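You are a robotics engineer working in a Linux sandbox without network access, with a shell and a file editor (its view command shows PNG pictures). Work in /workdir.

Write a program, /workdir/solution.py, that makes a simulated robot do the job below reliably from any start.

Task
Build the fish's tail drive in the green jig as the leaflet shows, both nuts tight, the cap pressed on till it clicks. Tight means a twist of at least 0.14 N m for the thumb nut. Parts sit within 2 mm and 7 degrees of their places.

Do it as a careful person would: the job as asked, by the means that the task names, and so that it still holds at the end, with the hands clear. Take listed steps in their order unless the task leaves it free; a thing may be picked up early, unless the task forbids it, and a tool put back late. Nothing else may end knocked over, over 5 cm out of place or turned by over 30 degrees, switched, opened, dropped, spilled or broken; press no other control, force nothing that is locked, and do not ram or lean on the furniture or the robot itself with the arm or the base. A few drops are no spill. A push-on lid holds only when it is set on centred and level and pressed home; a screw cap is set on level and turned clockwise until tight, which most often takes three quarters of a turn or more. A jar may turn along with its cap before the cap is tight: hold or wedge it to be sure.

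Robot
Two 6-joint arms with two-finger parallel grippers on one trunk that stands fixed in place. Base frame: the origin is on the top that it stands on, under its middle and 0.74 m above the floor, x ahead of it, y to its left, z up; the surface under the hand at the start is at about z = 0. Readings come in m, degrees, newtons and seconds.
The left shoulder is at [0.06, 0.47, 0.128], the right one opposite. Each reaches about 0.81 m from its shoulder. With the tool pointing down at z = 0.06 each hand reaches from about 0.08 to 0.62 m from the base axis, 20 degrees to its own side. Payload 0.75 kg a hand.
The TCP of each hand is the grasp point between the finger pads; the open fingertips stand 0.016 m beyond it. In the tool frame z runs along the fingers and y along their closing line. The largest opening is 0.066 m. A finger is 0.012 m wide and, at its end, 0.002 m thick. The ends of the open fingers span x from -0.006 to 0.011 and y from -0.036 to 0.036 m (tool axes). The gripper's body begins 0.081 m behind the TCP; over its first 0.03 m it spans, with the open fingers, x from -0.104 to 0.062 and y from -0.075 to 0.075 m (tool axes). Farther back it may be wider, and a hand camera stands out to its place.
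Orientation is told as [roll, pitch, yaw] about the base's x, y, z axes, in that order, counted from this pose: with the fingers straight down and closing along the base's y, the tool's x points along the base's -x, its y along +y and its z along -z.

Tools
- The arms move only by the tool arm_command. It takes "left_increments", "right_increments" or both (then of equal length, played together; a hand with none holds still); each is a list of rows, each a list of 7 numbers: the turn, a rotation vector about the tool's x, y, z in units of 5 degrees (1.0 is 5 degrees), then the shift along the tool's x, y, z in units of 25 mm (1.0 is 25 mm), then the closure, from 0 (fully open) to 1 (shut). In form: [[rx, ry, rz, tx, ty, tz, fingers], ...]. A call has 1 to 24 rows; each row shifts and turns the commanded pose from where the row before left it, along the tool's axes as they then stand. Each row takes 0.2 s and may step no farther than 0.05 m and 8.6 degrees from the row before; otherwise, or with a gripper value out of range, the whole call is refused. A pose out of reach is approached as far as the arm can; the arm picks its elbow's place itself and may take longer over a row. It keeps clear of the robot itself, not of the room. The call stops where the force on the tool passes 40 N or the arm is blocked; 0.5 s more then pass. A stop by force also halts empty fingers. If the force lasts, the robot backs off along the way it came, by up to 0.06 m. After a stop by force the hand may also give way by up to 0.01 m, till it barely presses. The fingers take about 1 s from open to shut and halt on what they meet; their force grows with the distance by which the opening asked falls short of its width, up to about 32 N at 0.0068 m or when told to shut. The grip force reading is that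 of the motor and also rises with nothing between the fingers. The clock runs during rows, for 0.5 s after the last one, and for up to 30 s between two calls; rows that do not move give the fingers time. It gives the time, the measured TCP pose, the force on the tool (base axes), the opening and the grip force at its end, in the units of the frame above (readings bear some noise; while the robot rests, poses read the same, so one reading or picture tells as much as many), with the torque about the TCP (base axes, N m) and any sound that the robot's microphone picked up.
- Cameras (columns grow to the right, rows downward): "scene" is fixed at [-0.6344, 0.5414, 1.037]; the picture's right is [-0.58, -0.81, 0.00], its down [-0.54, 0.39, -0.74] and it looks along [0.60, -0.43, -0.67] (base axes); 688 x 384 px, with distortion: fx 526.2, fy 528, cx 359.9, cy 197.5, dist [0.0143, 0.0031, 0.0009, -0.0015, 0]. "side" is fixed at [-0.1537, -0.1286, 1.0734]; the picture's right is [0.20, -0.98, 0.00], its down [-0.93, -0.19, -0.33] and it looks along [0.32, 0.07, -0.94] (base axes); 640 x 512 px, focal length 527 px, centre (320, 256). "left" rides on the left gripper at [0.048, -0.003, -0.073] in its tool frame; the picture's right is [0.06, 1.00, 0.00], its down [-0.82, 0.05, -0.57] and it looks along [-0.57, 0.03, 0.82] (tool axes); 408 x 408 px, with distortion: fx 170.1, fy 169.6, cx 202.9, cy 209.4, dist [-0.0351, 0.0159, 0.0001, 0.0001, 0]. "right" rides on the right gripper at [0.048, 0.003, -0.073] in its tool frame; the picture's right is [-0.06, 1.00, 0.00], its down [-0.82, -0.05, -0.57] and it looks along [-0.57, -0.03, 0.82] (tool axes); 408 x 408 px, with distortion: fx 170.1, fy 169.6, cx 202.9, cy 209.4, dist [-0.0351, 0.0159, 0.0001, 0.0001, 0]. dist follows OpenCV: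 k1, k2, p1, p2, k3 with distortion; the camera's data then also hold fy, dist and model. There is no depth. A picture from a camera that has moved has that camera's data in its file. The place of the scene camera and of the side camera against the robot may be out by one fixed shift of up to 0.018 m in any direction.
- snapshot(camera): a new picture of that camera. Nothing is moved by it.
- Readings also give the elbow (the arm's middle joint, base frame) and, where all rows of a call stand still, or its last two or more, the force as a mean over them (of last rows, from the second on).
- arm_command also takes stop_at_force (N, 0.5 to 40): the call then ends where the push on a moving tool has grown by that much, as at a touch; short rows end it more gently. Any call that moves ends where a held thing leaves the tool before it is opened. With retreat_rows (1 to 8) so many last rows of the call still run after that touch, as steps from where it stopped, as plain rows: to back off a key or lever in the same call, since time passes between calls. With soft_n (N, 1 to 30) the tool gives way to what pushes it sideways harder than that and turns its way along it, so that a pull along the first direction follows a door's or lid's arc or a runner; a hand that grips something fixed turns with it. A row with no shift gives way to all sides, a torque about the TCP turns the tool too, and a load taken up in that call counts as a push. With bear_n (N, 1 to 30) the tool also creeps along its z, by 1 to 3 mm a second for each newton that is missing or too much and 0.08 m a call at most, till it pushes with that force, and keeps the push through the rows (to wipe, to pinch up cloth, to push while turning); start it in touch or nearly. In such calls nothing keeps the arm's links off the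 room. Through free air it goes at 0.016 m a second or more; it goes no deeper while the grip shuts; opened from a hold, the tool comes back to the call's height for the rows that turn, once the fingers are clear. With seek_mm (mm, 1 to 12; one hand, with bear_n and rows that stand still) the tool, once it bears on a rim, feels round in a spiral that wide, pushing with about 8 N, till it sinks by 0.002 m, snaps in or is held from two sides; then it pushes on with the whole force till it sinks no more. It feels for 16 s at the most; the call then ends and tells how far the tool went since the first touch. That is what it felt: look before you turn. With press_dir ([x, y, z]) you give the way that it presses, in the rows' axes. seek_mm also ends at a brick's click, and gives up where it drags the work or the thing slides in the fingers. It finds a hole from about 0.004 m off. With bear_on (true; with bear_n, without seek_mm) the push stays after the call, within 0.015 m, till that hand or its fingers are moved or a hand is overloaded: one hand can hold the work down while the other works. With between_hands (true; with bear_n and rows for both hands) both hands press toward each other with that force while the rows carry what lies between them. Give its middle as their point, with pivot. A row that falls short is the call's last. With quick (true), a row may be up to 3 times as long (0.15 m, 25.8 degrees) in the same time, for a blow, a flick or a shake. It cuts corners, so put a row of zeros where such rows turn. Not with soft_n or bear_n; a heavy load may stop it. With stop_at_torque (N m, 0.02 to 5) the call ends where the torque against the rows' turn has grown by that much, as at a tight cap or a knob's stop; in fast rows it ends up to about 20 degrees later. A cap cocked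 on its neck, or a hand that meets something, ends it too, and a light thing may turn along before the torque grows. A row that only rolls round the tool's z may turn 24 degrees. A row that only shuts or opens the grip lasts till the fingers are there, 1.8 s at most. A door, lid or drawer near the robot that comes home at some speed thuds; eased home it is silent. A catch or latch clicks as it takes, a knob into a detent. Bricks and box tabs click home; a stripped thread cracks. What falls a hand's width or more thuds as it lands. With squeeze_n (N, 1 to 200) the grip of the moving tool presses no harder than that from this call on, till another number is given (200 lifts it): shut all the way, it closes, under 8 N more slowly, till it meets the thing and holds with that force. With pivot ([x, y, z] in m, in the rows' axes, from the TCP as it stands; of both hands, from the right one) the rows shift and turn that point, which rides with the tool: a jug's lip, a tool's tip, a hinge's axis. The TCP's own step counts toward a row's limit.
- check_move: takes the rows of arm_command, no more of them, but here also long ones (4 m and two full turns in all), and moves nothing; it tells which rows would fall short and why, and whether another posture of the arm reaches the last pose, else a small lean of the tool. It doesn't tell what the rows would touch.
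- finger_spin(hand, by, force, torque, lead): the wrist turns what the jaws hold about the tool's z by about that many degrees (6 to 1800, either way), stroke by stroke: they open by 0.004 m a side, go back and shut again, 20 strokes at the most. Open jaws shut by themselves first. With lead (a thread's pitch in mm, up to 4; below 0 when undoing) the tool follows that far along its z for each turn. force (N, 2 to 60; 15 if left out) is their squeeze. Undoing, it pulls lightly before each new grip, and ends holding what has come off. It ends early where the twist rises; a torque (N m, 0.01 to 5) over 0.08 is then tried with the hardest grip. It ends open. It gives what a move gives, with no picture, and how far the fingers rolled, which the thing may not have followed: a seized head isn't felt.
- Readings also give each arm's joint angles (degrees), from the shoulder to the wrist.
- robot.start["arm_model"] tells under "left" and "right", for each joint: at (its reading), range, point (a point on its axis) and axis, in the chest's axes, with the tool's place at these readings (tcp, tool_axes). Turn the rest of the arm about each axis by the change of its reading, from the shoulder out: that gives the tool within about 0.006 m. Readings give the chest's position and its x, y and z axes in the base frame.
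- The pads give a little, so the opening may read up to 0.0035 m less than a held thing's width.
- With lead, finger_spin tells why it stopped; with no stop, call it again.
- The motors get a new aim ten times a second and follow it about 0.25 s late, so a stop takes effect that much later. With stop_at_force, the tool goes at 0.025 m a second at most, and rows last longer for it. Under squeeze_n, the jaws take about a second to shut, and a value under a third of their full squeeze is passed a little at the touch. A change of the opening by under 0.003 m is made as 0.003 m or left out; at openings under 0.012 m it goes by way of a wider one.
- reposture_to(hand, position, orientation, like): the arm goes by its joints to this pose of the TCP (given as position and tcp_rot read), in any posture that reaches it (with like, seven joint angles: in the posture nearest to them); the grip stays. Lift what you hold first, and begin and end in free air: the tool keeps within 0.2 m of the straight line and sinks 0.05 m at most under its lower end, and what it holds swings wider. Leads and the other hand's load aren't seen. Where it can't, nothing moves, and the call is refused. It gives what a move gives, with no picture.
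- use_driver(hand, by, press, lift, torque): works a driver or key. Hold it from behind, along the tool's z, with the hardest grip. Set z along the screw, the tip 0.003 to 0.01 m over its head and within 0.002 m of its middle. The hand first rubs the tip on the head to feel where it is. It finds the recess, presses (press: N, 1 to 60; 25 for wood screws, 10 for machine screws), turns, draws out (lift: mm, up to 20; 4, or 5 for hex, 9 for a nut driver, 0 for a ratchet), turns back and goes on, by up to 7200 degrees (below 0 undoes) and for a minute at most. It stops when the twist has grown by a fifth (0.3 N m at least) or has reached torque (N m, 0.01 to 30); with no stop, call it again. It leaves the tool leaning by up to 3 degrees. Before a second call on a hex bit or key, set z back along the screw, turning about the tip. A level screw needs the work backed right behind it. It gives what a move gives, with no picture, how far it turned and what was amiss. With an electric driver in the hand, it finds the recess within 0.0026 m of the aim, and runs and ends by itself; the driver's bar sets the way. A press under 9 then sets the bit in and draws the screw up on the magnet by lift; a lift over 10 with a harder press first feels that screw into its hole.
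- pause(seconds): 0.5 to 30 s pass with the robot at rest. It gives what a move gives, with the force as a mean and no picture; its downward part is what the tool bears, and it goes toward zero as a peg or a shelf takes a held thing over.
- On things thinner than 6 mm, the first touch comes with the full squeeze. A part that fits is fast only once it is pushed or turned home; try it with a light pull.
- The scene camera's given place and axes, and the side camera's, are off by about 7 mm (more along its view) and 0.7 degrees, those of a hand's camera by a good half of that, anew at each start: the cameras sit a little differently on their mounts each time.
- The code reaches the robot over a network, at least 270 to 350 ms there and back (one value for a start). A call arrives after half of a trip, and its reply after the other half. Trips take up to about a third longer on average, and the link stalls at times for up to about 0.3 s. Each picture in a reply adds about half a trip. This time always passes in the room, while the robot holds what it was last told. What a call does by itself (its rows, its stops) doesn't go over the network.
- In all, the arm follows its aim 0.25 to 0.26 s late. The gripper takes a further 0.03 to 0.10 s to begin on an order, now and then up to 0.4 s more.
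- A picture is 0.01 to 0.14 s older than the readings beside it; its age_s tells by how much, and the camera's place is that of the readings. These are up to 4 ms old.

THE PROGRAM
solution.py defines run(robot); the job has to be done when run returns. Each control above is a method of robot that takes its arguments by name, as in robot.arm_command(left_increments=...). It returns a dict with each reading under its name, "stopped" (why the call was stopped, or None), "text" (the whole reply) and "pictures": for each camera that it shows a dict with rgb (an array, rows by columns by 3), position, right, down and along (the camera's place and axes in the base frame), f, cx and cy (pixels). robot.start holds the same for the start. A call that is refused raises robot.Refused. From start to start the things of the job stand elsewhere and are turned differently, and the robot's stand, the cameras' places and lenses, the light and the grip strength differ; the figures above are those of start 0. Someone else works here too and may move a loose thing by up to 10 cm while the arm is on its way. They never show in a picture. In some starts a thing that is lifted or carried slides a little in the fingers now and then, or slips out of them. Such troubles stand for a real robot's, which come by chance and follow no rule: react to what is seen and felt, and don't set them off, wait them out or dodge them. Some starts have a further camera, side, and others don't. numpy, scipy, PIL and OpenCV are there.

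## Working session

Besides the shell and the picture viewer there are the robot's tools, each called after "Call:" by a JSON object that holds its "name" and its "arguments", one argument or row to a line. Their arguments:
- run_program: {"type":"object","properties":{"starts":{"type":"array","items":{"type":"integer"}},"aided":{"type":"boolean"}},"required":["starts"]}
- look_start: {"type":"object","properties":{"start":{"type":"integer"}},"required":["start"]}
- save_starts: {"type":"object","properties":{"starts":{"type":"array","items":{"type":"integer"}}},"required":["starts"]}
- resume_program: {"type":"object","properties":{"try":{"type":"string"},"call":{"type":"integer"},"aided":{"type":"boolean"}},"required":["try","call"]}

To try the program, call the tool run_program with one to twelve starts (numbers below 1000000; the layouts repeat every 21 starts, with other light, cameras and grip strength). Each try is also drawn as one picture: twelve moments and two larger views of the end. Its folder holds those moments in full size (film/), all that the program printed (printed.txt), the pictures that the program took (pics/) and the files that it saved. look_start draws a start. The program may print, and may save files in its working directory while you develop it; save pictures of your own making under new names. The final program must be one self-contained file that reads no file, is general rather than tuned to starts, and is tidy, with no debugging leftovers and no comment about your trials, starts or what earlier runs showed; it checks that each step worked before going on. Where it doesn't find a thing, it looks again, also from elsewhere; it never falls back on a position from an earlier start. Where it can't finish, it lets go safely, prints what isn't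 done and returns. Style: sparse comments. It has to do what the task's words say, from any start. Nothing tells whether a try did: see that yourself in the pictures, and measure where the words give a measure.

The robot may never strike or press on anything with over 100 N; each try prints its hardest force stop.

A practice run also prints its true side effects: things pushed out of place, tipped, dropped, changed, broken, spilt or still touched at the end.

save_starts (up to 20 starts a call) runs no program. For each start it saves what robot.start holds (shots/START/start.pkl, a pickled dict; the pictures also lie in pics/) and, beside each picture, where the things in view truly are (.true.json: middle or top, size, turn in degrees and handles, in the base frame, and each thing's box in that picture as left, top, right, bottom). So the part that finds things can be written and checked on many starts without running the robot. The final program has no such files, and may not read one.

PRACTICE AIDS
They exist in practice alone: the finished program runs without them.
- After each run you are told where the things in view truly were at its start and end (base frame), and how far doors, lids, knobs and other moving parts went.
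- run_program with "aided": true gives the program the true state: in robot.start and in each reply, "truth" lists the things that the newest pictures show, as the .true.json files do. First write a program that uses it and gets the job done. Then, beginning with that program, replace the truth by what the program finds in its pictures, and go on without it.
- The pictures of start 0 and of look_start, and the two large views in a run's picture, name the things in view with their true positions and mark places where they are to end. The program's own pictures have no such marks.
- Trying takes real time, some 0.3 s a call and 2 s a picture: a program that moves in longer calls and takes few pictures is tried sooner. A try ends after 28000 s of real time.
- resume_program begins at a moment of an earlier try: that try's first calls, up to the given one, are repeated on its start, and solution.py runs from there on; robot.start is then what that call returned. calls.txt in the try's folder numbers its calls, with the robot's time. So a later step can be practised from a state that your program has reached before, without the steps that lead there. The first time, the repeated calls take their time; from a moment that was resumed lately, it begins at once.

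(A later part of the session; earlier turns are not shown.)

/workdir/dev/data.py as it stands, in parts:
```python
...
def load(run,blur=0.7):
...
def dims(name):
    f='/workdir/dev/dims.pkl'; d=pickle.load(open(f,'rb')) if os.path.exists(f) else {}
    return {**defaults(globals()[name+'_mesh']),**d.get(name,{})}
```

```bash
cd /workdir; cat dev/lib.py dev/data.py dev/shape.py dev/models0.py dev/f_small.py; cat solution.py
```

```text
import glob,pickle,sys,time,inspect
sys.path.insert(0,'/workdir/dev')
from sheet import *
for _f in sorted(glob.glob('/workdir/src/*.py')): exec(compile(open(_f).read(),_f,'exec'))
np.set_printoptions(precision=2,suppress=True,linewidth=200)
def snaps(run): return [l for l in pickle.load(open(sorted(glob.glob('/workdir/runs/%s*/log.pkl'%run))[0],'rb'))['log'] if l['tag']=='snap']
def truth_pose(l,name,near=None):
    c=[t for t in l['truth'] if t['name']==name]
    if near is not None: c.sort(key=lambda t:norm(np.array(t['centre'][:2])-near))
    t=c[0]; return flat(t['centre'][0],t['centre'][1],t['foot_top_z'][0],t['yaw']*DEG)
def overlay(view,bodies,window,k=4,gam=0.6,lab=None,alpha=0.6):
    x0,y0,w,h=window
    a=crop(view.rgb.clip(0,255),x0,y0,w,h,k,gam,lab)
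    quads=np.concatenate([apply(T,m.faces) for m,T in bodies])
    idx,_=raster(view,quads,window,k)
    labs=np.r_[0,np.concatenate([1+1000*i+np.argmax(m.shading>0.999,1) for i,(m,T) in enumerate(bodies)])][idx]
    e=np.zeros(idx.shape,bool); e[:,:-1]|=labs[:,:-1]!=labs[:,1:]; e[:-1]|=labs[:-1]!=labs[1:]
    a[e]=(a[e]*(1-alpha)+alpha*np.array([0,255,255])).astype('uint8')
    return a
exec(open('/workdir/dev/lib.py').read()); exec(open('/workdir/dev/shape.py').read()); exec(open('/workdir/dev/models0.py').read())
from kin import rpy
import os
_m={}
def tool_of(l): h=l['h']; return pose(rpy(l['s'][h+'_tcp_rot']),l['s'][h+'_position'])
def fingers(M,g): return [(FINGERS[0],inv(M)@shift(y=g/2)),(FINGERS[1],inv(M)@shift(y=-g/2))]
def load(run,blur=0.7):
    f='/workdir/dev/cache_%s.pkl'%run
    S=snaps(run); cache=pickle.load(open(f,'rb')) if os.path.exists(f) else {}
    for l in S: l['v']=View(l['pic'],blur); l['v'].pose=l['v'].given
    for h in set(l['h'] for l in S):
        L=[l for l in S if l['h']==h]; M0=inv(tool_of(L[0]))@L[0]['v'].given
        if h not in cache:
            best=None
            for l in L[:4]:
                sh=Shot(l['v'],FINGERS,lambda x:[T for _,T in fingers(shift(*x[:3])@M0@pose(turn(x[3:])),l['s'][h+'_finger_gap'])],(0,1),(0,130,408,270))
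                x,H=fit([sh],[.003,.003,.005]+[.006]*3,None,(16,11,7,4,2,1),10); s=sh.last.share(0)+sh.last.share(1)
                if best is None or s>best[0]: best=(s,x)
            x=best[1]; print(run,h,best); cache[h]=shift(*x[:3])@M0@pose(turn(x[3:]))
        for l in L:
            v=l['v']; l['M']=cache[h]; v.pose=v.given@inv(M0)@cache[h]; l['fingers']=fingers(cache[h],l['s'][h+'_finger_gap'])
            idx,_=raster(v,np.concatenate([apply(T,m.faces) for m,T in l['fingers']]),(0,0,408,408),1)
            v.free=cv2.erode((idx==0).astype(np.float32),np.ones((5,5),np.uint8))
        t=table_tone([l['v'] for l in L])
        for l in L: l['v'].table=t
    pickle.dump(cache,open(f,'wb'))
    return S
def make_shots(L,meshes,guess,sweep=24*DEG,reach=0.02,sigma=(.006,)*3+(.04,.04,.1),scales=(2,1),rel=None,coarse=(3,),scan=None):
    shots=[]
    for l in L:
        v=l['v']; g=guess(l); sc,T=search(v,meshes[0],g,reach,sweep)[0]
        T0=inv(v.pose)@T; R=rel or [np.eye(4)]*len(meshes)
        s=dict(view=v,l=l,T0=T0,x=np.zeros(6),sigma=sigma,bodies=lambda m,x,T0=T0,l=l:[(k,T0@twist(x)@r) for k,r in zip(m,R)]+l['fingers'])
        sh=Shot(v,meshes+FINGERS,lambda x:[T for _,T in s['bodies'](meshes,x)])
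        sh.view=painted(v,meshes); x,H=fit([sh],sigma,None,coarse); sh.view=v
        if scan is not None:
            w=sh.frame(x); e=np.eye(6)[5]; gains=[sh.match(x+a*e,1,w).gain() for a in scan]; x=x+scan[int(np.argmax(gains))]*e
        s['x'],H=fit([sh],sigma,x,scales); print('%.2f'%sc,(T[:3,3]-g[:3,3])*1e3,'%.1f'%(wrap(yaw_of(T)-yaw_of(g))/DEG),s['x'][:3]*1e3,s['x'][3:]/DEG,'%.2f'%sh.last.share(0))
        shots.append(s)
    return shots
def save(name,p):
    f='/workdir/dev/dims.pkl'; d=pickle.load(open(f,'rb')) if os.path.exists(f) else {}
    d[name]=p; pickle.dump(d,open(f,'wb'))
def dims(name):
    f='/workdir/dev/dims.pkl'; d=pickle.load(open(f,'rb')) if os.path.exists(f) else {}
    return {**defaults(globals()[name+'_mesh']),**d.get(name,{})}
# offline fit of mesh dimensions; shots: dict(view, bodies(meshes,x)->[(mesh,T)], x, sigma, window or framed)
def defaults(f): return {k:v.default for k,v in inspect.signature(f).parameters.items()}
def win(s,meshes,scale):
    if 'window' in s: return s['window']
    b=s['bodies'](meshes,s['x'])
    return s['view'].window(np.concatenate([apply(b[i][1],b[i][0].points) for i in s.get('framed',(0,))]),5*scale+2)
def pose_J(m,s,meshes):
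    x=s['x']; placed=[T for _,T in s['bodies'](meshes,x)]
    moved=[[T for _,T in s['bodies'](meshes,x+1e-6*e)] for e in np.eye(len(x))]
    J=np.zeros((3*len(m.used),len(x)),np.float32)
    for body,T in enumerate(placed):
        D=np.array([mm[body]@inv(T)-np.eye(4) for mm in moved])/1e-6
        chain=np.stack([D[:,0,3],D[:,1,3],D[:,2,3],D[:,2,1],D[:,0,2],D[:,1,0]])
        if np.abs(chain).max()>1e-4: J+=m.slopes(body)@chain.astype(np.float32)
    return J
def shape_fit(build,p,free,shots,scale=1,rounds=4,d=0.2,sig=1.5,fine=4,verbose=True):
    p=dict(p); p0=dict(p); n=len(free)
    for it in range(rounds):
        meshes=build(**p)
        alt=[[build(**{**p,k:p[k]+sg*d*scale}) for sg in (1,-1)] for k in free]
        H=np.eye(n)/sig**2; g=-np.array([p[k]-p0[k] for k in free])/sig**2; back=[]
        for s in shots:
            w=win(s,meshes,scale); m=Match(s['view'],s['bodies'](meshes,s['x']),w,scale,fine); s['m']=m
            Jx=pose_J(m,s,meshes); Js=np.zeros((len(Jx),n),np.float32); idx=m.index
            for j,pair in enumerate(alt):
                ims=[]
                for mm in pair:
                    quads=np.concatenate([apply(T,me.faces) for me,T in s['bodies'](mm,s['x'])])
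                    if len(quads)!=len(m.owner)-1: ims=None; print('count',free[j]); break
                    ix,_=raster(s['view'],quads,m.window,fine/scale+1e-9); ims.append(m.alike[ix])
                if ims is None: continue
                yy,xx=np.nonzero(ims[0]!=ims[1]); dc=m.colours[ims[0][yy,xx]]-m.colours[ims[1][yy,xx]]
                im=np.zeros((m.h*m.w,3),np.float32); np.add.at(im,yy//fine*m.w+xx//fine,dc/fine**2)
                Js[:,j]=m.band_pass(im.reshape(m.h,m.w,3),m.sigma).ravel()/(2*d*scale)
            W=np.repeat(m.weight,3)/(m.noise**2*40); e=m.error.ravel()
            pr=np.asarray(s['sigma'],float)**-2
            A=(Jx.T*W)@Jx+np.diag(pr); B=(Jx.T*W)@Js; a=(Jx.T*W)@e-pr*s['x']
            Ai=np.linalg.inv(A)
            H+=(Js.T*W)@Js-B.T@Ai@B; g+=(Js.T*W)@e-B.T@Ai@a; back.append((Ai,a,B))
        dp=np.linalg.solve(H,g) if n else np.zeros(0)
        for j,k in enumerate(free): p[k]+=1.2*dp[j]
        for s,(Ai,a,B) in zip(shots,back): s['x']=s['x']+1.2*Ai@(a-B@dp)
        if verbose: print(it,'step %.2f'%(np.abs(dp).max() if n else 0),'share',np.array([s['m'].share(0) for s in shots]),flush=True)
    if n and verbose:
        sd=np.sqrt(np.diag(np.linalg.inv(H))); print(', '.join('%s=%.2f(%.2f)'%(k,p[k],sd[j]) for j,k in enumerate(free)))
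    return p
def show(build,p,shots,k=4,cols=3,size=None,both=False,gam=0.6):
    meshes=build(**p); ims=[]
    for i,s in enumerate(shots):
        w=win(s,meshes,1); b=s['bodies'](meshes,s['x'])
        if size: w=(int(np.clip(w[0]+w[2]//2-size[0]//2,0,408-size[0])),int(np.clip(w[1]+w[3]//2-size[1]//2,0,408-size[1])),*size)
        if both: ims.append(crop(s['view'].rgb.clip(0,255),*w,k,gam,i))
        ims.append(overlay(s['view'],b,w,k,gam,i,0.5))
    sheet(ims,cols)
# parametric models for offline measurement
def jig_mesh(L=90,W=37,H=6,wx=80.6,wy=26.6,t=5,wh=11,wl=56,tl=112,tw=12,th=3,sx=102,sr=4.5,sh=4.5):
    m=Mesh('green')
    m.box('plate',-L,L,-W,W,0,H)
    for s in (-1,1):
        m.box('wall%d'%s,s*wx,s*(wx+t),-wy-t,wy+t,H,wh)
        for k in (-1,1): m.box('wall%d'%s,s*wl,s*wx,k*wy,k*(wy+t),H,wh)
        m.box('tab%d'%s,s*L,s*tl,-tw,tw,0,th)
    m.paint='none'
    for s in (-1,1): m.lathe('screw%d'%s,s*sx,0,[(sr,th),(sr,sh)])
    return m.finish()
def chassis_mesh(L=80,W=26,H=3,rl=30,rt=3,rh=12,px=71,pr=6,ph=27,sr=3,sh=47,c1=-12,c2=7,c3=34,p1r=1.6,p1h=12,b2r=3.5,b2h=10,p2h=19,b3r=3.8,b3h=16,p3h=25,
                 qx=46,qy=9,qr=1.7,qh=20,m0=-59,m1=-28,my=10.6,mt=2.5,mh=12,ml=6,mh2=9,gy=4,mh1=9):
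    m=Mesh('grey')
    m.box('plate',-L,L,-W,W,0,H)
    for k in (-1,1):
        m.box('rail%d'%k,-rl,rl,k*W,k*(W-rt),H,rh)
        m.lathe('post%d'%k,k*px,0,[(pr,H),(pr,ph)])
        m.lathe('stop',qx,k*qy,[(qr,H),(qr,qh)],12)
        m.box('side',m0,m0+ml,k*my,k*(my+mt),H,mh2)
        m.box('side',m1-ml,m1,k*my,k*(my+mt),H,mh2)
        m.box('front',m1,m1+mt,k*gy,k*(my+mt),H,mh1)
    m.box('back',m0-mt,m0,-my-mt,my+mt,H,mh)
    m.lathe('boss2',c2,0,[(b2r,H),(b2r,b2h)])
    m.lathe('boss3',c3,0,[(b3r,H),(b3r,b3h)])
    for i,(c,a,b) in enumerate(((c1,H,p1h),(c2,b2h,p2h),(c3,b3h,p3h))):
        m.lathe('pin%d'%i,c,0,[(p1r,a),(p1r,b-0.8),(p1r-0.6,b)],12)
    m.paint='steel'
    for k in (-1,1): m.lathe('stud%d'%k,k*px,0,[(sr,ph),(sr,sh-0.8),(sr-0.8,sh)])
    return m.finish()
def along_x(outline,x,z): return np.c_[np.full(len(outline),float(x)),outline[:,0],outline[:,1]+z]
def motor_mesh(x0=-19.5,x1=-15.5,x2=9.5,x3=13.5,x4=19.5,R=10,h=7.5,Re=9.7,he=7.2,pr=2.9):
    def sec(R,h):
        a=np.arcsin(h/R)*np.array([-1,-1/3,1/3,1]); s=R*np.c_[np.cos(a),np.sin(a)]; return np.r_[s,-s]
    m=Mesh('red'); m.loft('end',[along_x(sec(Re,he),x,7.5) for x in (x0,x1)])
    m.paint='steel'; m.loft('can',[along_x(sec(R,h),x,7.5) for x in (x1,x2)])
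    m.loft('shaft',[along_x(circle(1,6),x,7.5) for x in (x2,x3)])
    m.paint='brass'; m.loft('pinion',[along_x(circle(pr,10),x,7.5) for x in (x3,x4)])
    return m.finish()
def gear_mesh(paint,teeth,root,tip,h,top,pr,pt,bore,ph=0.0):
    m=Mesh(paint)
    def wheel(name,o,root,z0,z1,bore):
        m.band(name+' teeth',lift(o,z0),lift(o,z1))
        for k in range(0,len(o),4): m.quad(name,lift(o[k:k+4],z1))
        inner=np.stack([o[0::4],o[3::4]],1).reshape(-1,2)
        m.band(name,lift(inner,z1),lift(shrunk(inner,bore),z1))
        return shrunk(inner,bore)
    wheel('wheel',toothed(root,tip,teeth),root,0,h,3)
    b=wheel('pinion',toothed(pr,pt,10)@spin(ph*DEG*5)[:2,:2].T,pr,h,top,bore)
    m.band('bore',lift(b,top),lift(b,0),True)
    return m.finish()
def crown_mesh(teeth=28,root=9.8,tip=11.5,h=4,top=16,pr=3.2,pt=4.7,bore=1.8,ph=0.0): return gear_mesh('white',teeth,root,tip,h,top,pr,pt,bore,ph)
def middle_mesh(teeth=32,root=11.8,tip=13.5,h=4,top=15,pr=3.2,pt=4.7,bore=1.8,ph=0.0): return gear_mesh('blue',teeth,root,tip,h,top,pr,pt,bore,ph)
def sector_mesh(root=22,tip=24,pitch=7.2,h=4,hr=5,hh=18,sq=3.2,sh=26,pr=2,top=34,tl=14,tw=2,th=4,ap=0.0):
    m=Mesh('red')
    o=-toothed(root,tip,360/pitch,-4,9)
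    loop=np.r_[o,[(ap,0)]]
    m.band('teeth',lift(loop,0),lift(loop,h))
    for k in range(0,len(o),4):
        m.quad('sector',lift(o[k:k+4],h)); m.quad('sector',lift([(ap,0),o[k],o[k+3],o[min(k+4,len(o)-1)]],h))
    m.lathe('hub',0,0,[(hr,0),(hr,hh)])
    m.box('tail',0,tl,-tw,tw,0,th)
    m.box('square',-sq,sq,-sq,sq,hh,sh)
    m.lathe('peg',0,0,[(pr,sh),(pr,top-.6),(pr-.6,top)],12)
    return m.finish()
def nut_mesh(R=9.5,top=16,low=5,cr=6,br=3,ch=0.8):
    m=Mesh('brass')
    m.lathe('collar',0,0,[(cr,0),(cr,low)])
    m.band('knurl',lift(circle(R,24),low),lift(circle(R,24),top),True)
    m.band('top',lift(circle(R,24),top),lift(circle(br+ch,24),top))
    m.paint='none'
    m.band('sink',lift(circle(br+ch,24),top),lift(circle(br,24),top-ch),True)
    m.band('bore',lift(circle(br,24),top-ch),lift(circle(br,24),0),True)
    return m.finish()
def cap_mesh(R=7,top=13,ch=0.5):
    m=Mesh('blue'); m.lathe('cap',0,0,[(R,0),(R,top-ch),(R-ch,top)],24); return m.finish()
def arm_mesh(L=90,W=16,H=8,sq=3.6,px=36,pr=2,top=22):
    m=Mesh('white'); m.pierced('bar',L,W,H,[(0,sq*np.array([(1,1),(-1,1),(-1,-1),(1,-1.)]))])
    for k in (-1,1): m.lathe('peg%d'%k,k*px,0,[(pr,H),(pr,top-.6),(pr-.6,top)],12)
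    return m.finish()
def bridge_mesh(L=160,W=24,H=6,px=71,r=3.7,c=34,R=7):
    m=Mesh('black'); m.pierced('bar',L,W,H,[(-px,circle(r,16)),(c,circle(R,16)),(px,circle(r,16))]); return m.finish()
def rest_mesh(L=57.5,t=10,W=25,H=12,sw=8,sh=11):
    m=Mesh('wood')
    for k in (-1,1): m.box('foot%d'%k,k*L,k*(L-t),-W,W,0,H)
    m.box('spine',t-L,L-t,-sw,sw,0,sh); return m.finish()
def stand_mesh(L=55,W=30,H=12,px=36,pr=1.8,top=24):
    m=Mesh('wood'); m.box('block',-L,L,-W,W,0,H); m.paint='none'
    for k in (-1,1): m.lathe('pin',k*px,0,[(pr,H),(pr,top)],8)
    return m.finish()
def fin_mesh(L=45,W=6,b0=16,b1=24,px=36,sr=4.5,ax=100,az=165,bx=-100,bz=135,nx=-10,nz=112,fa=42,fb=-42,t=1.0,ux=45,uz=135,vx=-55,vz=122):
    m=Mesh('orange'); m.box('bar',-L,L,-W,W,b0,b1)
    for k in (-1,1): m.lathe('socket%d'%k,k*px,0,[(sr,0),(sr,b0)])
    o=[(0,b1),(fa,b1),(ax,az),(ux,uz),(nx,nz),(vx,vz),(bx,bz),(fb,b1)]
    m.loft('sail',[np.array([(x,y,z) for x,z in o]) for y in (t,-t)])
    return m.finish()
exec(open('/workdir/dev/data.py').read())
name=sys.argv[1]; B=load('007'); A=load('004'); C=load('008_start1',1.3)
cfg=dict(motor=(B[0:8],'drive motor',['x0','x4']),crown=(B[8:11]+A[6:9],'crown gear',['teeth','tip','top']),middle=(A[9:10]+C[0:4],'middle gear',['teeth','tip','top']),
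 sector=(B[16:26],'sector gear',['top']),nut=(B[26:29],'thumb nut',['R']),cap=(C[4:7],'shaft cap',['R']),arm=(B[36:41],'fin arm',['L']))
L,nm,fixed=cfg[name]; p=dims(name)
for a in sys.argv[2:]: k,v=a.split('='); p[k]=float(v) if k!='teeth' else int(v)
f=globals()[name+'_mesh']; build=lambda **p:[f(**p)]
g=lambda l:truth_pose(l,nm,(.254,.013))@flat(0,0,0,90*DEG if name=='arm' else 0)
sweep={'motor':24*DEG,'sector':2*np.pi,'arm':24*DEG}.get(name,0)
shots=make_shots(L,build(**p),g,sweep,sigma=(.004,)*3+(.03,.03,1),scan=np.arange(-8,8,1.5)*DEG if name in('crown','middle') else None,scales=(1,) if name in('crown','middle') else (2,1))
free=[k for k in p if k not in fixed]
if name not in('crown','middle'): p=shape_fit(build,p,free,shots,2,4,d=0.15,fine=6)
p=shape_fit(build,p,free,shots,1,8,fine=6)
save(name,p)
import sheet as _s
show(build,p,shots[:10],*( (3,4,(160,150)) if name=='arm' else (5,6,(64,72))),both=True); os.rename('/workdir/v/a.png','/workdir/v/%s.png'%name)
import sys; sys.path.insert(0,'/workdir/dev')
exec(open('/workdir/dev/lib.py').read())
from x0 import X, rpy, rows
def run(robot):
    x=X(robot); st=robot.start; rng=np.random.default_rng(1)
    tr={t['name']:t for t in st['truth']}
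    fin=np.array(tr['tail fin']['centre'][:2]) if 'tail fin' in tr else np.array([.25,-.3])
    K={h:Chain(st['arm_model'][h],st['chest position']) for h in ('left','right')}
    def qnow(h): return np.array(x.s[h+'_joint angles'])[JOINTS]*DEG
    def jmove(h,q0,q1,tag='j'):
        n=int(max(2,np.abs(q1-q0).max()/(3.5*DEG),1))
        n=min(n,max(2,int(np.abs(q1-q0)[:5].max()/(3*DEG)),int(np.abs(q1-q0)[5]/(5*DEG))))
        rr=[];p,R=x.cmd[h]
        for k in range(1,n+1):
            T=K[h].tool(q0+(q1-q0)*k/n); rr+=rows(p,R,T[:3,3],T[:3,:3],0,0.045,8.4); p,R=T[:3,3],T[:3,:3]
        for i in range(0,len(rr),24):
            x.s=robot.arm_command(**{h+'_increments':rr[i:i+24]})
            bad=x.s['stopped'] or [v for k,v in x.s.items() if 'out of reach' in k]
            if bad:
                print('STOP',h,bad); return False
        x.cmd[h]=(p,R); x.rec(tag,h); x.log[-1]['q']=q1; x.log[-1]['q0']=q0; return True
    park={'left':((.25,.47,.26),0),'right':((.25,-.47,.26),0)}
    for h in K: x.repost(h,np.add(st[h+'_position'],[0,0,.02]),(0,0,0))
    for h in K: x.repost(h,park[h][0],(0,0,0))
    for h,s in (('left',1),('right',-1)):
        q=K[h].solve(pointing_down(*park[h])); home=q.copy(); n=0; low=False
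        poses=[]
        while len(poses)<30:
            near=len(poses)>=12
            p=np.array([rng.uniform(.14,.24),rng.uniform(-.04,.1),rng.uniform(.11,.16)]) if near else np.array([rng.uniform(.12,.33),s*rng.uniform(.05,.33),rng.uniform(.22,.27)])
            T=pointing_down(p,rng.uniform(-np.pi,np.pi)); aim=np.array([.175,.04,0])
            if near: T=T@pose(turn(np.r_[rng.normal(size=2)*.12*(len(poses)%2),0]))
            else:
                d=T[:3,:3].T@(aim-p); d/=norm(d); ax=np.cross([-.2,0,.98],d); T=T@pose(turn(ax*.8))
            qq=K[h].solve(T,8*DEG)
            if qq is None: continue
            c=apply(inv(T@pose(turn([0,-35*DEG,0]),(.048,0,-.073))),aim)
            if not(-.05<c[0]/c[2]<.8 and abs(c[1]/c[2])<.6): continue
            poses.append(qq)
        poses=sorted(poses[:12],key=lambda q:q[5])+[K[h].solve(pointing_down((.2,.04,.17),0))]+sorted(poses[12:],key=lambda q:-q[5])+[K[h].solve(pointing_down((.2,.04,.18),0)),K[h].solve(pointing_down((.25,s*.08,.24),0)),home]
        for qq in poses:
            if qq is None: continue

            if not jmove(h,q,qq):
                x.repost(h,(.22,.1*s,.24),(0,0,0)); q=K[h].solve(pointing_down((.22,.1*s,.24),0)); continue
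            q=qq; x.s=robot.pause(seconds=0.5); x.snap(h)
    x.save()
```

```bash
cd /workdir; cat dev/x0.py dev/c1.py dev/c2.py dev/sheet.py dev/kin.py dev/f_jig.py; ls runs; ls start0 start0/pics; python -c "
import pickle;print(pickle.load(open('dev/dims.pkl','rb')))"
```

```text
import numpy as np, pickle
from scipy.spatial.transform import Rotation as Rot
R0=np.diag([-1.,1,-1])
def rpy(r): return Rot.from_euler('xyz',r,degrees=True).as_matrix()@R0
def torpy(R): return Rot.from_matrix(R@R0).as_euler('xyz',degrees=True)
def rows(p0,Ra,p1,Rb,g,step=0.03,rs=7):
    rv=Rot.from_matrix(Ra.T@Rb).as_rotvec(degrees=True)
    n=int(max(1,np.ceil(np.linalg.norm(p1-p0)/step),np.ceil(np.linalg.norm(rv)/rs)))
    out=[];R=Ra
    for i in range(n):
        out.append([*(rv/n/5),*(R.T@(p1-p0)/n/0.025),g]); R=R@Rot.from_rotvec(rv/n,degrees=True).as_matrix()
    return [[float(x) for x in r] for r in out]
class X:
    def __init__(s,robot):
        s.r=robot; s.s=robot.start; s.cmd={}; s.log=[]; s.g={'left':0,'right':0}
        for h in ('left','right'): s.cmd[h]=(np.array(s.s[h+'_position']),rpy([0,0,0]))
    def rec(s,tag,h):
        s.log.append(dict(tag=tag,h=h,cmd=s.cmd[h],s={k:v for k,v in s.s.items() if k not in('text','pictures')}))
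    def repost(s,h,p,r):
        s.s=s.r.reposture_to(hand=h,position=list(p),orientation=list(r)); s.cmd[h]=(np.array(p,float),rpy(r)); s.rec('repost',h)
    def go(s,h,p,r,g=None,still=0,tag='go',**kw):
        if g is not None: s.g[h]=g
        R=rpy(r) if np.ndim(r)==1 else r
        rr=rows(*s.cmd[h],np.array(p,float),R,s.g[h])+[[0]*6+[s.g[h]]]*still
        for i in range(0,len(rr),24):
            s.s=s.r.arm_command(**{h+'_increments':rr[i:i+24]},**kw)
            bad=s.s['stopped'] or [v for k,v in s.s.items() if 'out of reach' in k]
            if bad:
                print('STOP',h,p,bad); s.cmd[h]=(np.array(s.s[h+'_position']),rpy(s.s[h+'_tcp_rot'])); s.rec('stop',h); return False
        s.cmd[h]=(np.array(p,float),R); s.rec(tag,h); return True
    def snap(s,c,tag=''):
        r=s.r.snapshot(camera=c)
        s.log.append(dict(tag='snap',name=tag,h=c,pic=r['pictures'][c],truth=r.get('truth'),cmd=s.cmd.get(c),s={k:v for k,v in s.s.items() if k not in('text','pictures')}))
    def save(s): pickle.dump(dict(log=s.log,start=s.r.start),open('log.pkl','wb'))
exec(open('/workdir/dev/data.py').read())
m=jig_mesh(**dims('jig')); ch=chassis_mesh(**dims('chassis'))
for run in sys.argv[1:]:
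    S=load(run); out=[]
    for l in S:
        v=l['v']; r={}
        for nm,me,g,sw in (('jig',m,flat(.175,.04,0,90*DEG),48*DEG),('chassis',ch,truth_pose(l,'drive chassis'),24*DEG)):
            c=apply(inv(v.pose),g[:3,3]); uv=v.project(c).astype(int)
            if c[2]<.03 or norm(c)>.36 or uv.min()<15 or uv.max()>392 or not v.free[uv[1],uv[0]]: continue
            sc,T=search(v,me,g,.04,sw)[0]; T0=inv(v.pose)@T
            sh=Shot(painted(v,[me]),[me]+FINGERS,lambda x:[T0@twist(x)]+[T for _,T in l['fingers']])
            sg=[.01]*3+[.06]*3; k=np.clip(.15/norm(c),.4,1)
            x,H=fit([sh],sg,None,(max(int(12*k),2),max(int(6*k),2))); sh.view=v; x,H=fit([sh],sg,x,(3,2,1))
            r[nm]=(T0@twist(x),H,sh.last.share(0),sc)
        out.append(dict(h=l['h'],s=l['s'],given=v.given,M=l['M'],tool=v.pose@inv(l['M']),r=r))
    print(run,[round(o['r']['jig'][2],2) for o in out if 'jig' in o['r']])
    pickle.dump(out,open('/workdir/dev/cal_%s.pkl'%run,'wb'))
exec(open('/workdir/dev/data.py').read())
from scipy.optimize import least_squares
def prep(run):
    O=pickle.load(open('/workdir/dev/cal_%s.pkl'%run,'rb')); D=pickle.load(open('/workdir/runs/%s/log.pkl'%run,'rb')); st=D['start']
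    K={h:Chain(st['arm_model'][h],st['chest position']) for h in ('left','right')}
    moves=[D['log'][i-1] for i,l in enumerate(D['log']) if l['tag']=='snap']
    for o,mv in zip(O,moves):
        k=K[o['h']]; o['q']=k.refine(o['tool'],np.array(o['s'][o['h']+'_joint angles'])[JOINTS]*DEG); o['tau']=k.torques(o['q']); o['qc']=mv['q']; o['dir']=np.sign(mv['q']-mv['q0']); o['dq']=mv['q']-mv['q0']
    return O,K
def solve(O,K,use,show=False):
    obs=[(o,nm) for o in O for nm in o['r'] if o['r'][nm][2]>.5]
    sg=dict(off=np.full(6,3*DEG),sag=np.array([0,.3,.3,1,1,0])*DEG,mount=np.r_[[.001]*3,[.3*DEG]*3],back=np.full(6,.3*DEG),base=np.r_[[.003]*3,[.5*DEG]*2,0],sgn=np.array([0,1,1,1,1,0])*.5*DEG,gain=np.full(6,.01),sin=np.full(6,.5*DEG),cos=np.full(6,.5*DEG))
    def unpack(x):
        P={h:{k:np.zeros(6) for k in sg} for h in K}; i=7
        for h in K:
            for k in use: P[h][k]=x[i:i+6]*sg[k]; i+=6
        return P
    def res(x,raw=False):
        P=unpack(x); W={'jig':flat(.175+x[0]*.01,.04+x[1]*.01,0,90*DEG+x[2]*.05),'chassis':flat(.125+x[3]*.0003,.258+x[4]*.0003,0,-125*DEG+x[5]*.005)}; r=[]
        for o,nm in obs:
            p=P[o['h']]; q=o['q']+p['off']+p['sag']*o['tau']+p['back']*o['dir']+p['sgn']*np.tanh(o['tau']/.1)+p['gain']*o['q']+p['sin']*np.sin(o['q'])+p['cos']*np.cos(o['q']); b=K[o['h']].base
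            C=shift(*b)@twist(p['base'])@shift(*-b)@K[o['h']].tool(q)@twist(p['mount'])@o['M']
            T,H=o['r'][nm][:2]; T=T.copy(); T[:3,3]*=1+(x[6]*.005 if nm=='jig' else 0)
            e=untwist(inv(T)@inv(C)@W[nm])
            if raw: r.append(e); continue
            r.append(np.linalg.solve(np.linalg.cholesky(4*np.linalg.inv(H)+np.diag(np.r_[[.0003]*3,[.1*DEG]*3]**2)),e))
        return np.array(r) if raw else np.r_[np.concatenate(r),x]
    o=least_squares(res,np.zeros(7+12*len(use)),loss='soft_l1'); r=res(o.x,True)
    near=np.array([norm(a['r'][nm][0][:3,3])<.27 and nm=='jig' for a,nm in obs])
    print(use,'cost %.0f'%o.cost,'rms near',np.sqrt((r[near]**2).mean(0))*([1e3]*3+[1/DEG]*3),'far',np.sqrt((r[~near]**2).mean(0))*([1e3]*3+[1/DEG]*3),'jig',o.x[[0,1]]*10+[175,40],o.x[2]*.05/DEG,'scale',o.x[6]*.005*100)
    if show:
        for h,p in unpack(o.x).items():
            for k in use: print('   ',h,k,p[k]*(([1e3]*3+[1/DEG]*3) if k in('mount','base') else 100 if k=='gain' else 1/DEG))
if __name__=='__main__':
  for run in ('011_start4','011_start25','011_start46'):
    O,K=prep(run); print(run)
    solve(O,K,['off']); solve(O,K,['off','sag','mount'],True); solve(O,K,['off','sag','mount','back','base','sgn'],True); solve(O,K,['off','sag','mount','back','sin','cos'],True)
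import cv2,numpy as np
def sheet(ims,cols,out='/workdir/v/a.png'):
    h,w=ims[0].shape[:2]
    ims=list(ims)+[np.zeros_like(ims[0])]*(-len(ims)%cols)
    cv2.imwrite(out,np.vstack([np.hstack(ims[i:i+cols]) for i in range(0,len(ims),cols)]))
def crop(rgb,x0,y0,w,h,k,gam=0.7,lab=None):
    a=rgb[y0:y0+h,x0:x0+w,::-1]; a=(255*(a/255.)**gam).astype('uint8')
    a=cv2.resize(a,None,fx=k,fy=k,interpolation=cv2.INTER_CUBIC)
    if lab is not None: cv2.putText(a,str(lab),(5,20),0,0.7,(0,255,255),2)
    return a
def grid(a,x0,y0,k,step=20):
    for x in range(-(-x0//step)*step,x0+int(a.shape[1]/k),step):
        X=int((x-x0+.5)*k); cv2.line(a,(X,0),(X,8),(0,255,255)); cv2.putText(a,str(x),(X-12,20),0,0.4,(0,255,255))
        for y in range(-(-y0//step)*step,y0+int(a.shape[0]/k),step):
            Y=int((y-y0+.5)*k); cv2.circle(a,(X,Y),1,(0,255,255),-1)
    for y in range(-(-y0//step)*step,y0+int(a.shape[0]/k),step):
        Y=int((y-y0+.5)*k); cv2.putText(a,str(y),(2,Y+4),0,0.4,(0,255,255))
    return a
import numpy as np
from scipy.spatial.transform import Rotation as Rot
R0=np.diag([-1.,1,-1])
def rpy(r): return Rot.from_euler('xyz',r,degrees=True).as_matrix()@R0
def torpy(R): return Rot.from_matrix(R@R0).as_euler('xyz',degrees=True)
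def expm(v): return Rot.from_rotvec(v).as_matrix()
def logm(R): return Rot.from_matrix(R).as_rotvec()
J6=[0,1,3,4,5,6]
class Kin:
    def __init__(s,start,h):
        m=start['arm_model'][h]
        s.q0=np.radians(np.array(m['at'])[J6]); s.pt=np.array(m['point'])[J6]+[0,0,0.128]
        s.ax=np.array(m['axis'])[J6]; s.ax/=np.linalg.norm(s.ax,axis=1)[:,None]
        s.p=np.array(m['tcp'])+[0,0,0.128]
        u,_,v=np.linalg.svd(np.array(m['tool_axes']).T); s.R=u@v
    def fk(s,q,jac=False):
        R=np.eye(3);t=np.zeros(3);A=[];P=[]
        for i in range(6):
            A.append(R@s.ax[i]);P.append(R@s.pt[i]+t)
            E=expm(s.ax[i]*(q[i]-s.q0[i])); t=t+R@(s.pt[i]-E@s.pt[i]); R=R@E
        p=R@s.p+t
        if jac:
            A=np.array(A);P=np.array(P); return p,R@s.R,np.vstack([np.cross(A,p-P).T,A.T])
        return p,R@s.R
    def ik(s,p,R,q):
        q=q.copy()
        for i in range(20):
            a,b,J=s.fk(q,True); e=np.r_[p-a,logm(R@b.T)]
            q+=np.linalg.solve(J,e)
            if np.abs(e).max()<1e-7: break
        return q
exec(open('/workdir/dev/data.py').read())
L=load('007')[29:36]
p=dims('jig'); build=lambda **p:[jig_mesh(**p)]
shots=make_shots(L,build(**p),lambda l:flat(.175,.04,0,90*DEG),sweep=48*DEG,reach=.03,coarse=(12,6),scales=(4,2))
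free=[k for k in p if k not in('wx',)]
p=shape_fit(build,p,free,shots,6,3,d=0.15,fine=6,sig=3)
p=shape_fit(build,p,free,shots,4,3,d=0.15,fine=4,sig=3)
p=shape_fit(build,p,free,shots,2,3,d=0.15,fine=4)
p=shape_fit(build,p,free,shots,1,5,fine=3)
save('jig',p)
show(build,p,[shots[i] for i in (1,3,4,5)],2,2,(408,240))
003_start2
004_start4
005_start4
006_start4
007_start4
008_start1
008_start15
009_start4
010_start25
010_start4
011_start25
011_start4
011_start46
start0:
pics

start0/pics:
000_left.json
000_left.png
000_right.json
000_right.png
000_scene.json
000_scene.png
000_side.json
000_side.png
{'chassis': {'L': 80, 'W': np.float64(26.04713701875341), 'H': np.float64(2.3842594421092844), 'rl': np.float64(29.626096266964872), 'rt': np.float64(2.866442765998832), 'rh': np.float64(10.880682632668261), 'px': np.float64(71.02330343952185), 'pr': np.float64(5.575309747697275), 'ph': np.float64(27.22722647097442), 'sr': np.float64(2.828337940382403), 'sh': np.float64(45.127945210811056), 'c1': np.float64(-12.5298728288246), 'c2': np.float64(7.507066846896971), 'c3': np.float64(34.41271879064959), 'p1r': np.float64(1.9936597927532016), 'p1h': np.float64(14.29876100550443), 'b2r': np.float64(4.32600379923093), 'b2h': np.float64(9.957575316277211), 'p2h': np.float64(22.323055791835625), 'b3r': np.float64(4.294871362998101), 'b3h': np.float64(17.0774671624391), 'p3h': np.float64(27.46908299073987), 'qx': np.float64(47.411900547091484), 'qy': np.float64(8.505994649432418), 'qr': np.float64(1.7997175998800867), 'qh': np.float64(22.82130064115256), 'm0': np.float64(-61.036539394932866), 'm1': np.float64(-30.667687213045244), 'my': np.float64(10.699500992372336), 'mt': np.float64(2.570724751653538), 'mh': np.float64(10.200412162209233), 'ml': np.float64(6.187206028489041), 'mh2': np.float64(9.526545569870592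), 'gy': np.float64(4.719413531648086), 'mh1': np.float64(9.98974853255896)}, 'jig': {'L': np.float64(91.25274358856544), 'W': np.float64(37.71816041905006), 'H': np.float64(8.916110594515322), 'wx': 80.6, 'wy': np.float64(26.799637243410505), 't': np.float64(5.726308316523416), 'wh': np.float64(14.347273132510804), 'wl': np.float64(50.09703746081081), 'tl': np.float64(113.28150231796883), 'tw': np.float64(12.052989096697656), 'th': np.float64(3.5979948269439745), 'sx': np.float64(103.51896206127397), 'sr': np.float64(4.60754890763383), 'sh': np.float64(6.304447758121179)}, 'motor': {'x0': -19.5, 'x1': np.float64(-15.297956408160381), 'x2': np.float64(9.698693432849026), 'x3': np.float64(13.760043868362063), 'x4': 19.5, 'R': np.float64(10.262040281614567), 'h': np.float64(7.961797243761751), 'Re': np.float64(9.951439033854674), 'he': np.float64(7.42440970612025), 'pr': np.float64(3.0756813428918246)}, 'sector': {'root': np.float64(21.19728725664619), 'tip': np.float64(23.306935038568387), 'pitch': np.float64(8.037861539783371), 'h': np.float64(3.8702641696712994), 'hr': np.float64(6.44710846839548), 'hh': np.float64(18.155322867612313), 'sq': np.float64(4.030606663836932), 'sh': np.float64(24.962817368897355), 'pr': np.float64(2.4275805853185033), 'top': 34, 'tl': np.float64(16.986327253570394), 'tw': np.float64(2.947711772254553), 'th': np.float64(3.695935764809067), 'ap': np.float64(5.989391926886686)}, 'nut': {'R': 9.5, 'top': np.float64(14.594892067233108), 'low': np.float64(4.292927968771633), 'cr': np.float64(6.80472616965617), 'br': np.float64(2.9846022109907424), 'ch': np.float64(0.7849083095084605)}, 'cap': {'R': 7, 'top': np.float64(10.938109558091496), 'ch': np.float64(0.007938886956717017)}, 'arm': {'L': 90, 'W': np.float64(16.017145491643337), 'H': np.float64(8.689806465904594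), 'sq': np.float64(4.168099123995292), 'px': np.float64(36.90694503217468), 'pr': np.float64(2.1566283481904085), 'top': np.float64(22.4840168128531)}}
```

View /workdir/start0/pics/000_side.png

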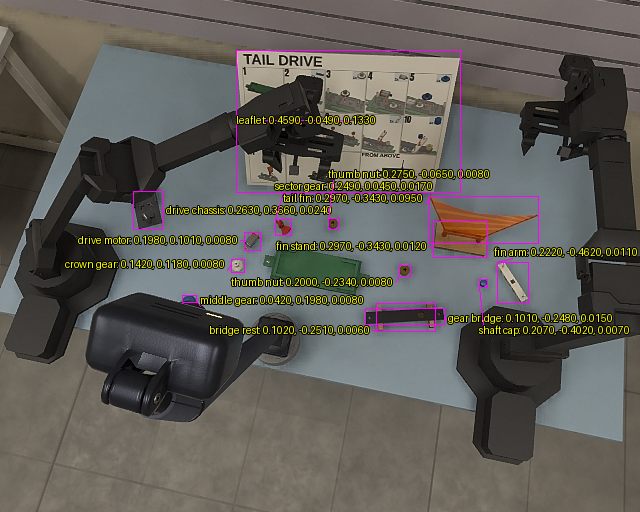

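View /workdir/start0/pics/000_scene.png

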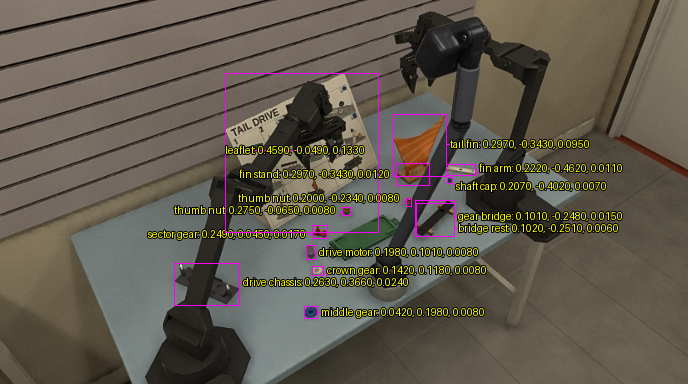

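```bash
cd /workdir; export OMP_NUM_THREADS=1 OPENBLAS_NUM_THREADS=1; (time python dev/f_small.py crown) > v/crown.txt 2>&1; (time python dev/f_small.py middle) > v/middle.txt 2>&1; cat v/crown.txt v/middle.txt
```

```text
0.39 [-1.39  2.32  0.  ] 0.0 [ 0.55 -0.22  0.34] [-0.44  0.23 -4.98] 0.05
0.20 [ 2.32 -6.04  0.  ] 0.0 [ 2.79 -0.16 -1.99] [ 0.19 -0.62 24.3 ] 0.06
0.42 [-3.25  1.86  0.  ] 0.0 [ 2.43 -0.69  2.95] [ 0.34 -0.35  2.6 ] 0.16
0.36 [-0.48  6.66  0.  ] 0.0 [-0.65 -1.24  1.22] [ 0.61 -0.75 -6.02] 0.14
0.38 [0.   3.75 0.  ] 0.0 [ 3.2   6.85 20.47] [-3.87 -0.65 11.82] 0.71
0.35 [6.53 4.2  0.  ] 0.0 [ 7.7   2.81 21.04] [ 1.78  2.81 12.12] 0.78
0 step 0.58 share [0.05 0.06 0.16 0.15 0.72 0.78]
1 step 0.22 share [0.05 0.05 0.17 0.16 0.74 0.8 ]
2 step 0.28 share [0.05 0.04 0.17 0.16 0.75 0.81]
3 step 0.11 share [0.05 0.04 0.16 0.17 0.75 0.81]
4 step 0.13 share [0.05 0.05 0.16 0.18 0.76 0.81]
5 step 0.15 share [0.06 0.05 0.18 0.17 0.76 0.81]
6 step 0.14 share [0.06 0.05 0.23 0.17 0.77 0.81]
7 step 0.12 share [0.06 0.05 0.28 0.18 0.77 0.81]
root=9.80(0.06), h=6.06(0.22), pr=3.82(0.10), pt=4.75(0.08), bore=1.83(0.04), ph=-0.85(0.17)

real	0m4.148s
user	0m3.981s
sys	0m0.291s
0.44 [1.64 2.73 0.  ] 0.0 [ 7.55  1.32 21.18] [ 2.04  2.68 -0.77] 0.71
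0.42 [2.73 4.36 0.  ] 0.0 [-1.03 -4.02 12.29] [4.78 2.6  9.37] 0.77
0.51 [8.72 1.09 0.  ] 0.0 [ -0.38 -10.06  10.58] [ 1.97  2.69 10.04] 0.58
0.63 [-1.09  9.27  0.  ] 0.0 [-4.88 -1.22  5.3 ] [ 0.89  0.8  -1.93] 0.57
0.71 [-3.82  5.45  0.  ] 0.0 [-6.02 -0.8   4.43] [ 1.22  1.84 -2.42] 0.48
0 step 0.71 share [0.71 0.77 0.58 0.56 0.48]
1 step 0.21 share [0.79 0.77 0.58 0.59 0.5 ]
2 step 0.12 share [0.81 0.77 0.58 0.59 0.5 ]
3 step 0.10 share [0.82 0.77 0.58 0.58 0.51]
4 step 0.03 share [0.82 0.77 0.58 0.58 0.49]
5 step 0.02 share [0.82 0.77 0.57 0.58 0.49]
6 step 0.04 share [0.82 0.77 0.57 0.57 0.49]
7 step 0.04 share [0.82 0.77 0.56 0.56 0.49]
root=11.77(0.06), h=3.71(0.11), pr=3.82(0.11), pt=4.87(0.06), bore=1.95(0.07), ph=1.38(0.18)

real	0m4.056s
user	0m4.089s
sys	0m0.145s
```

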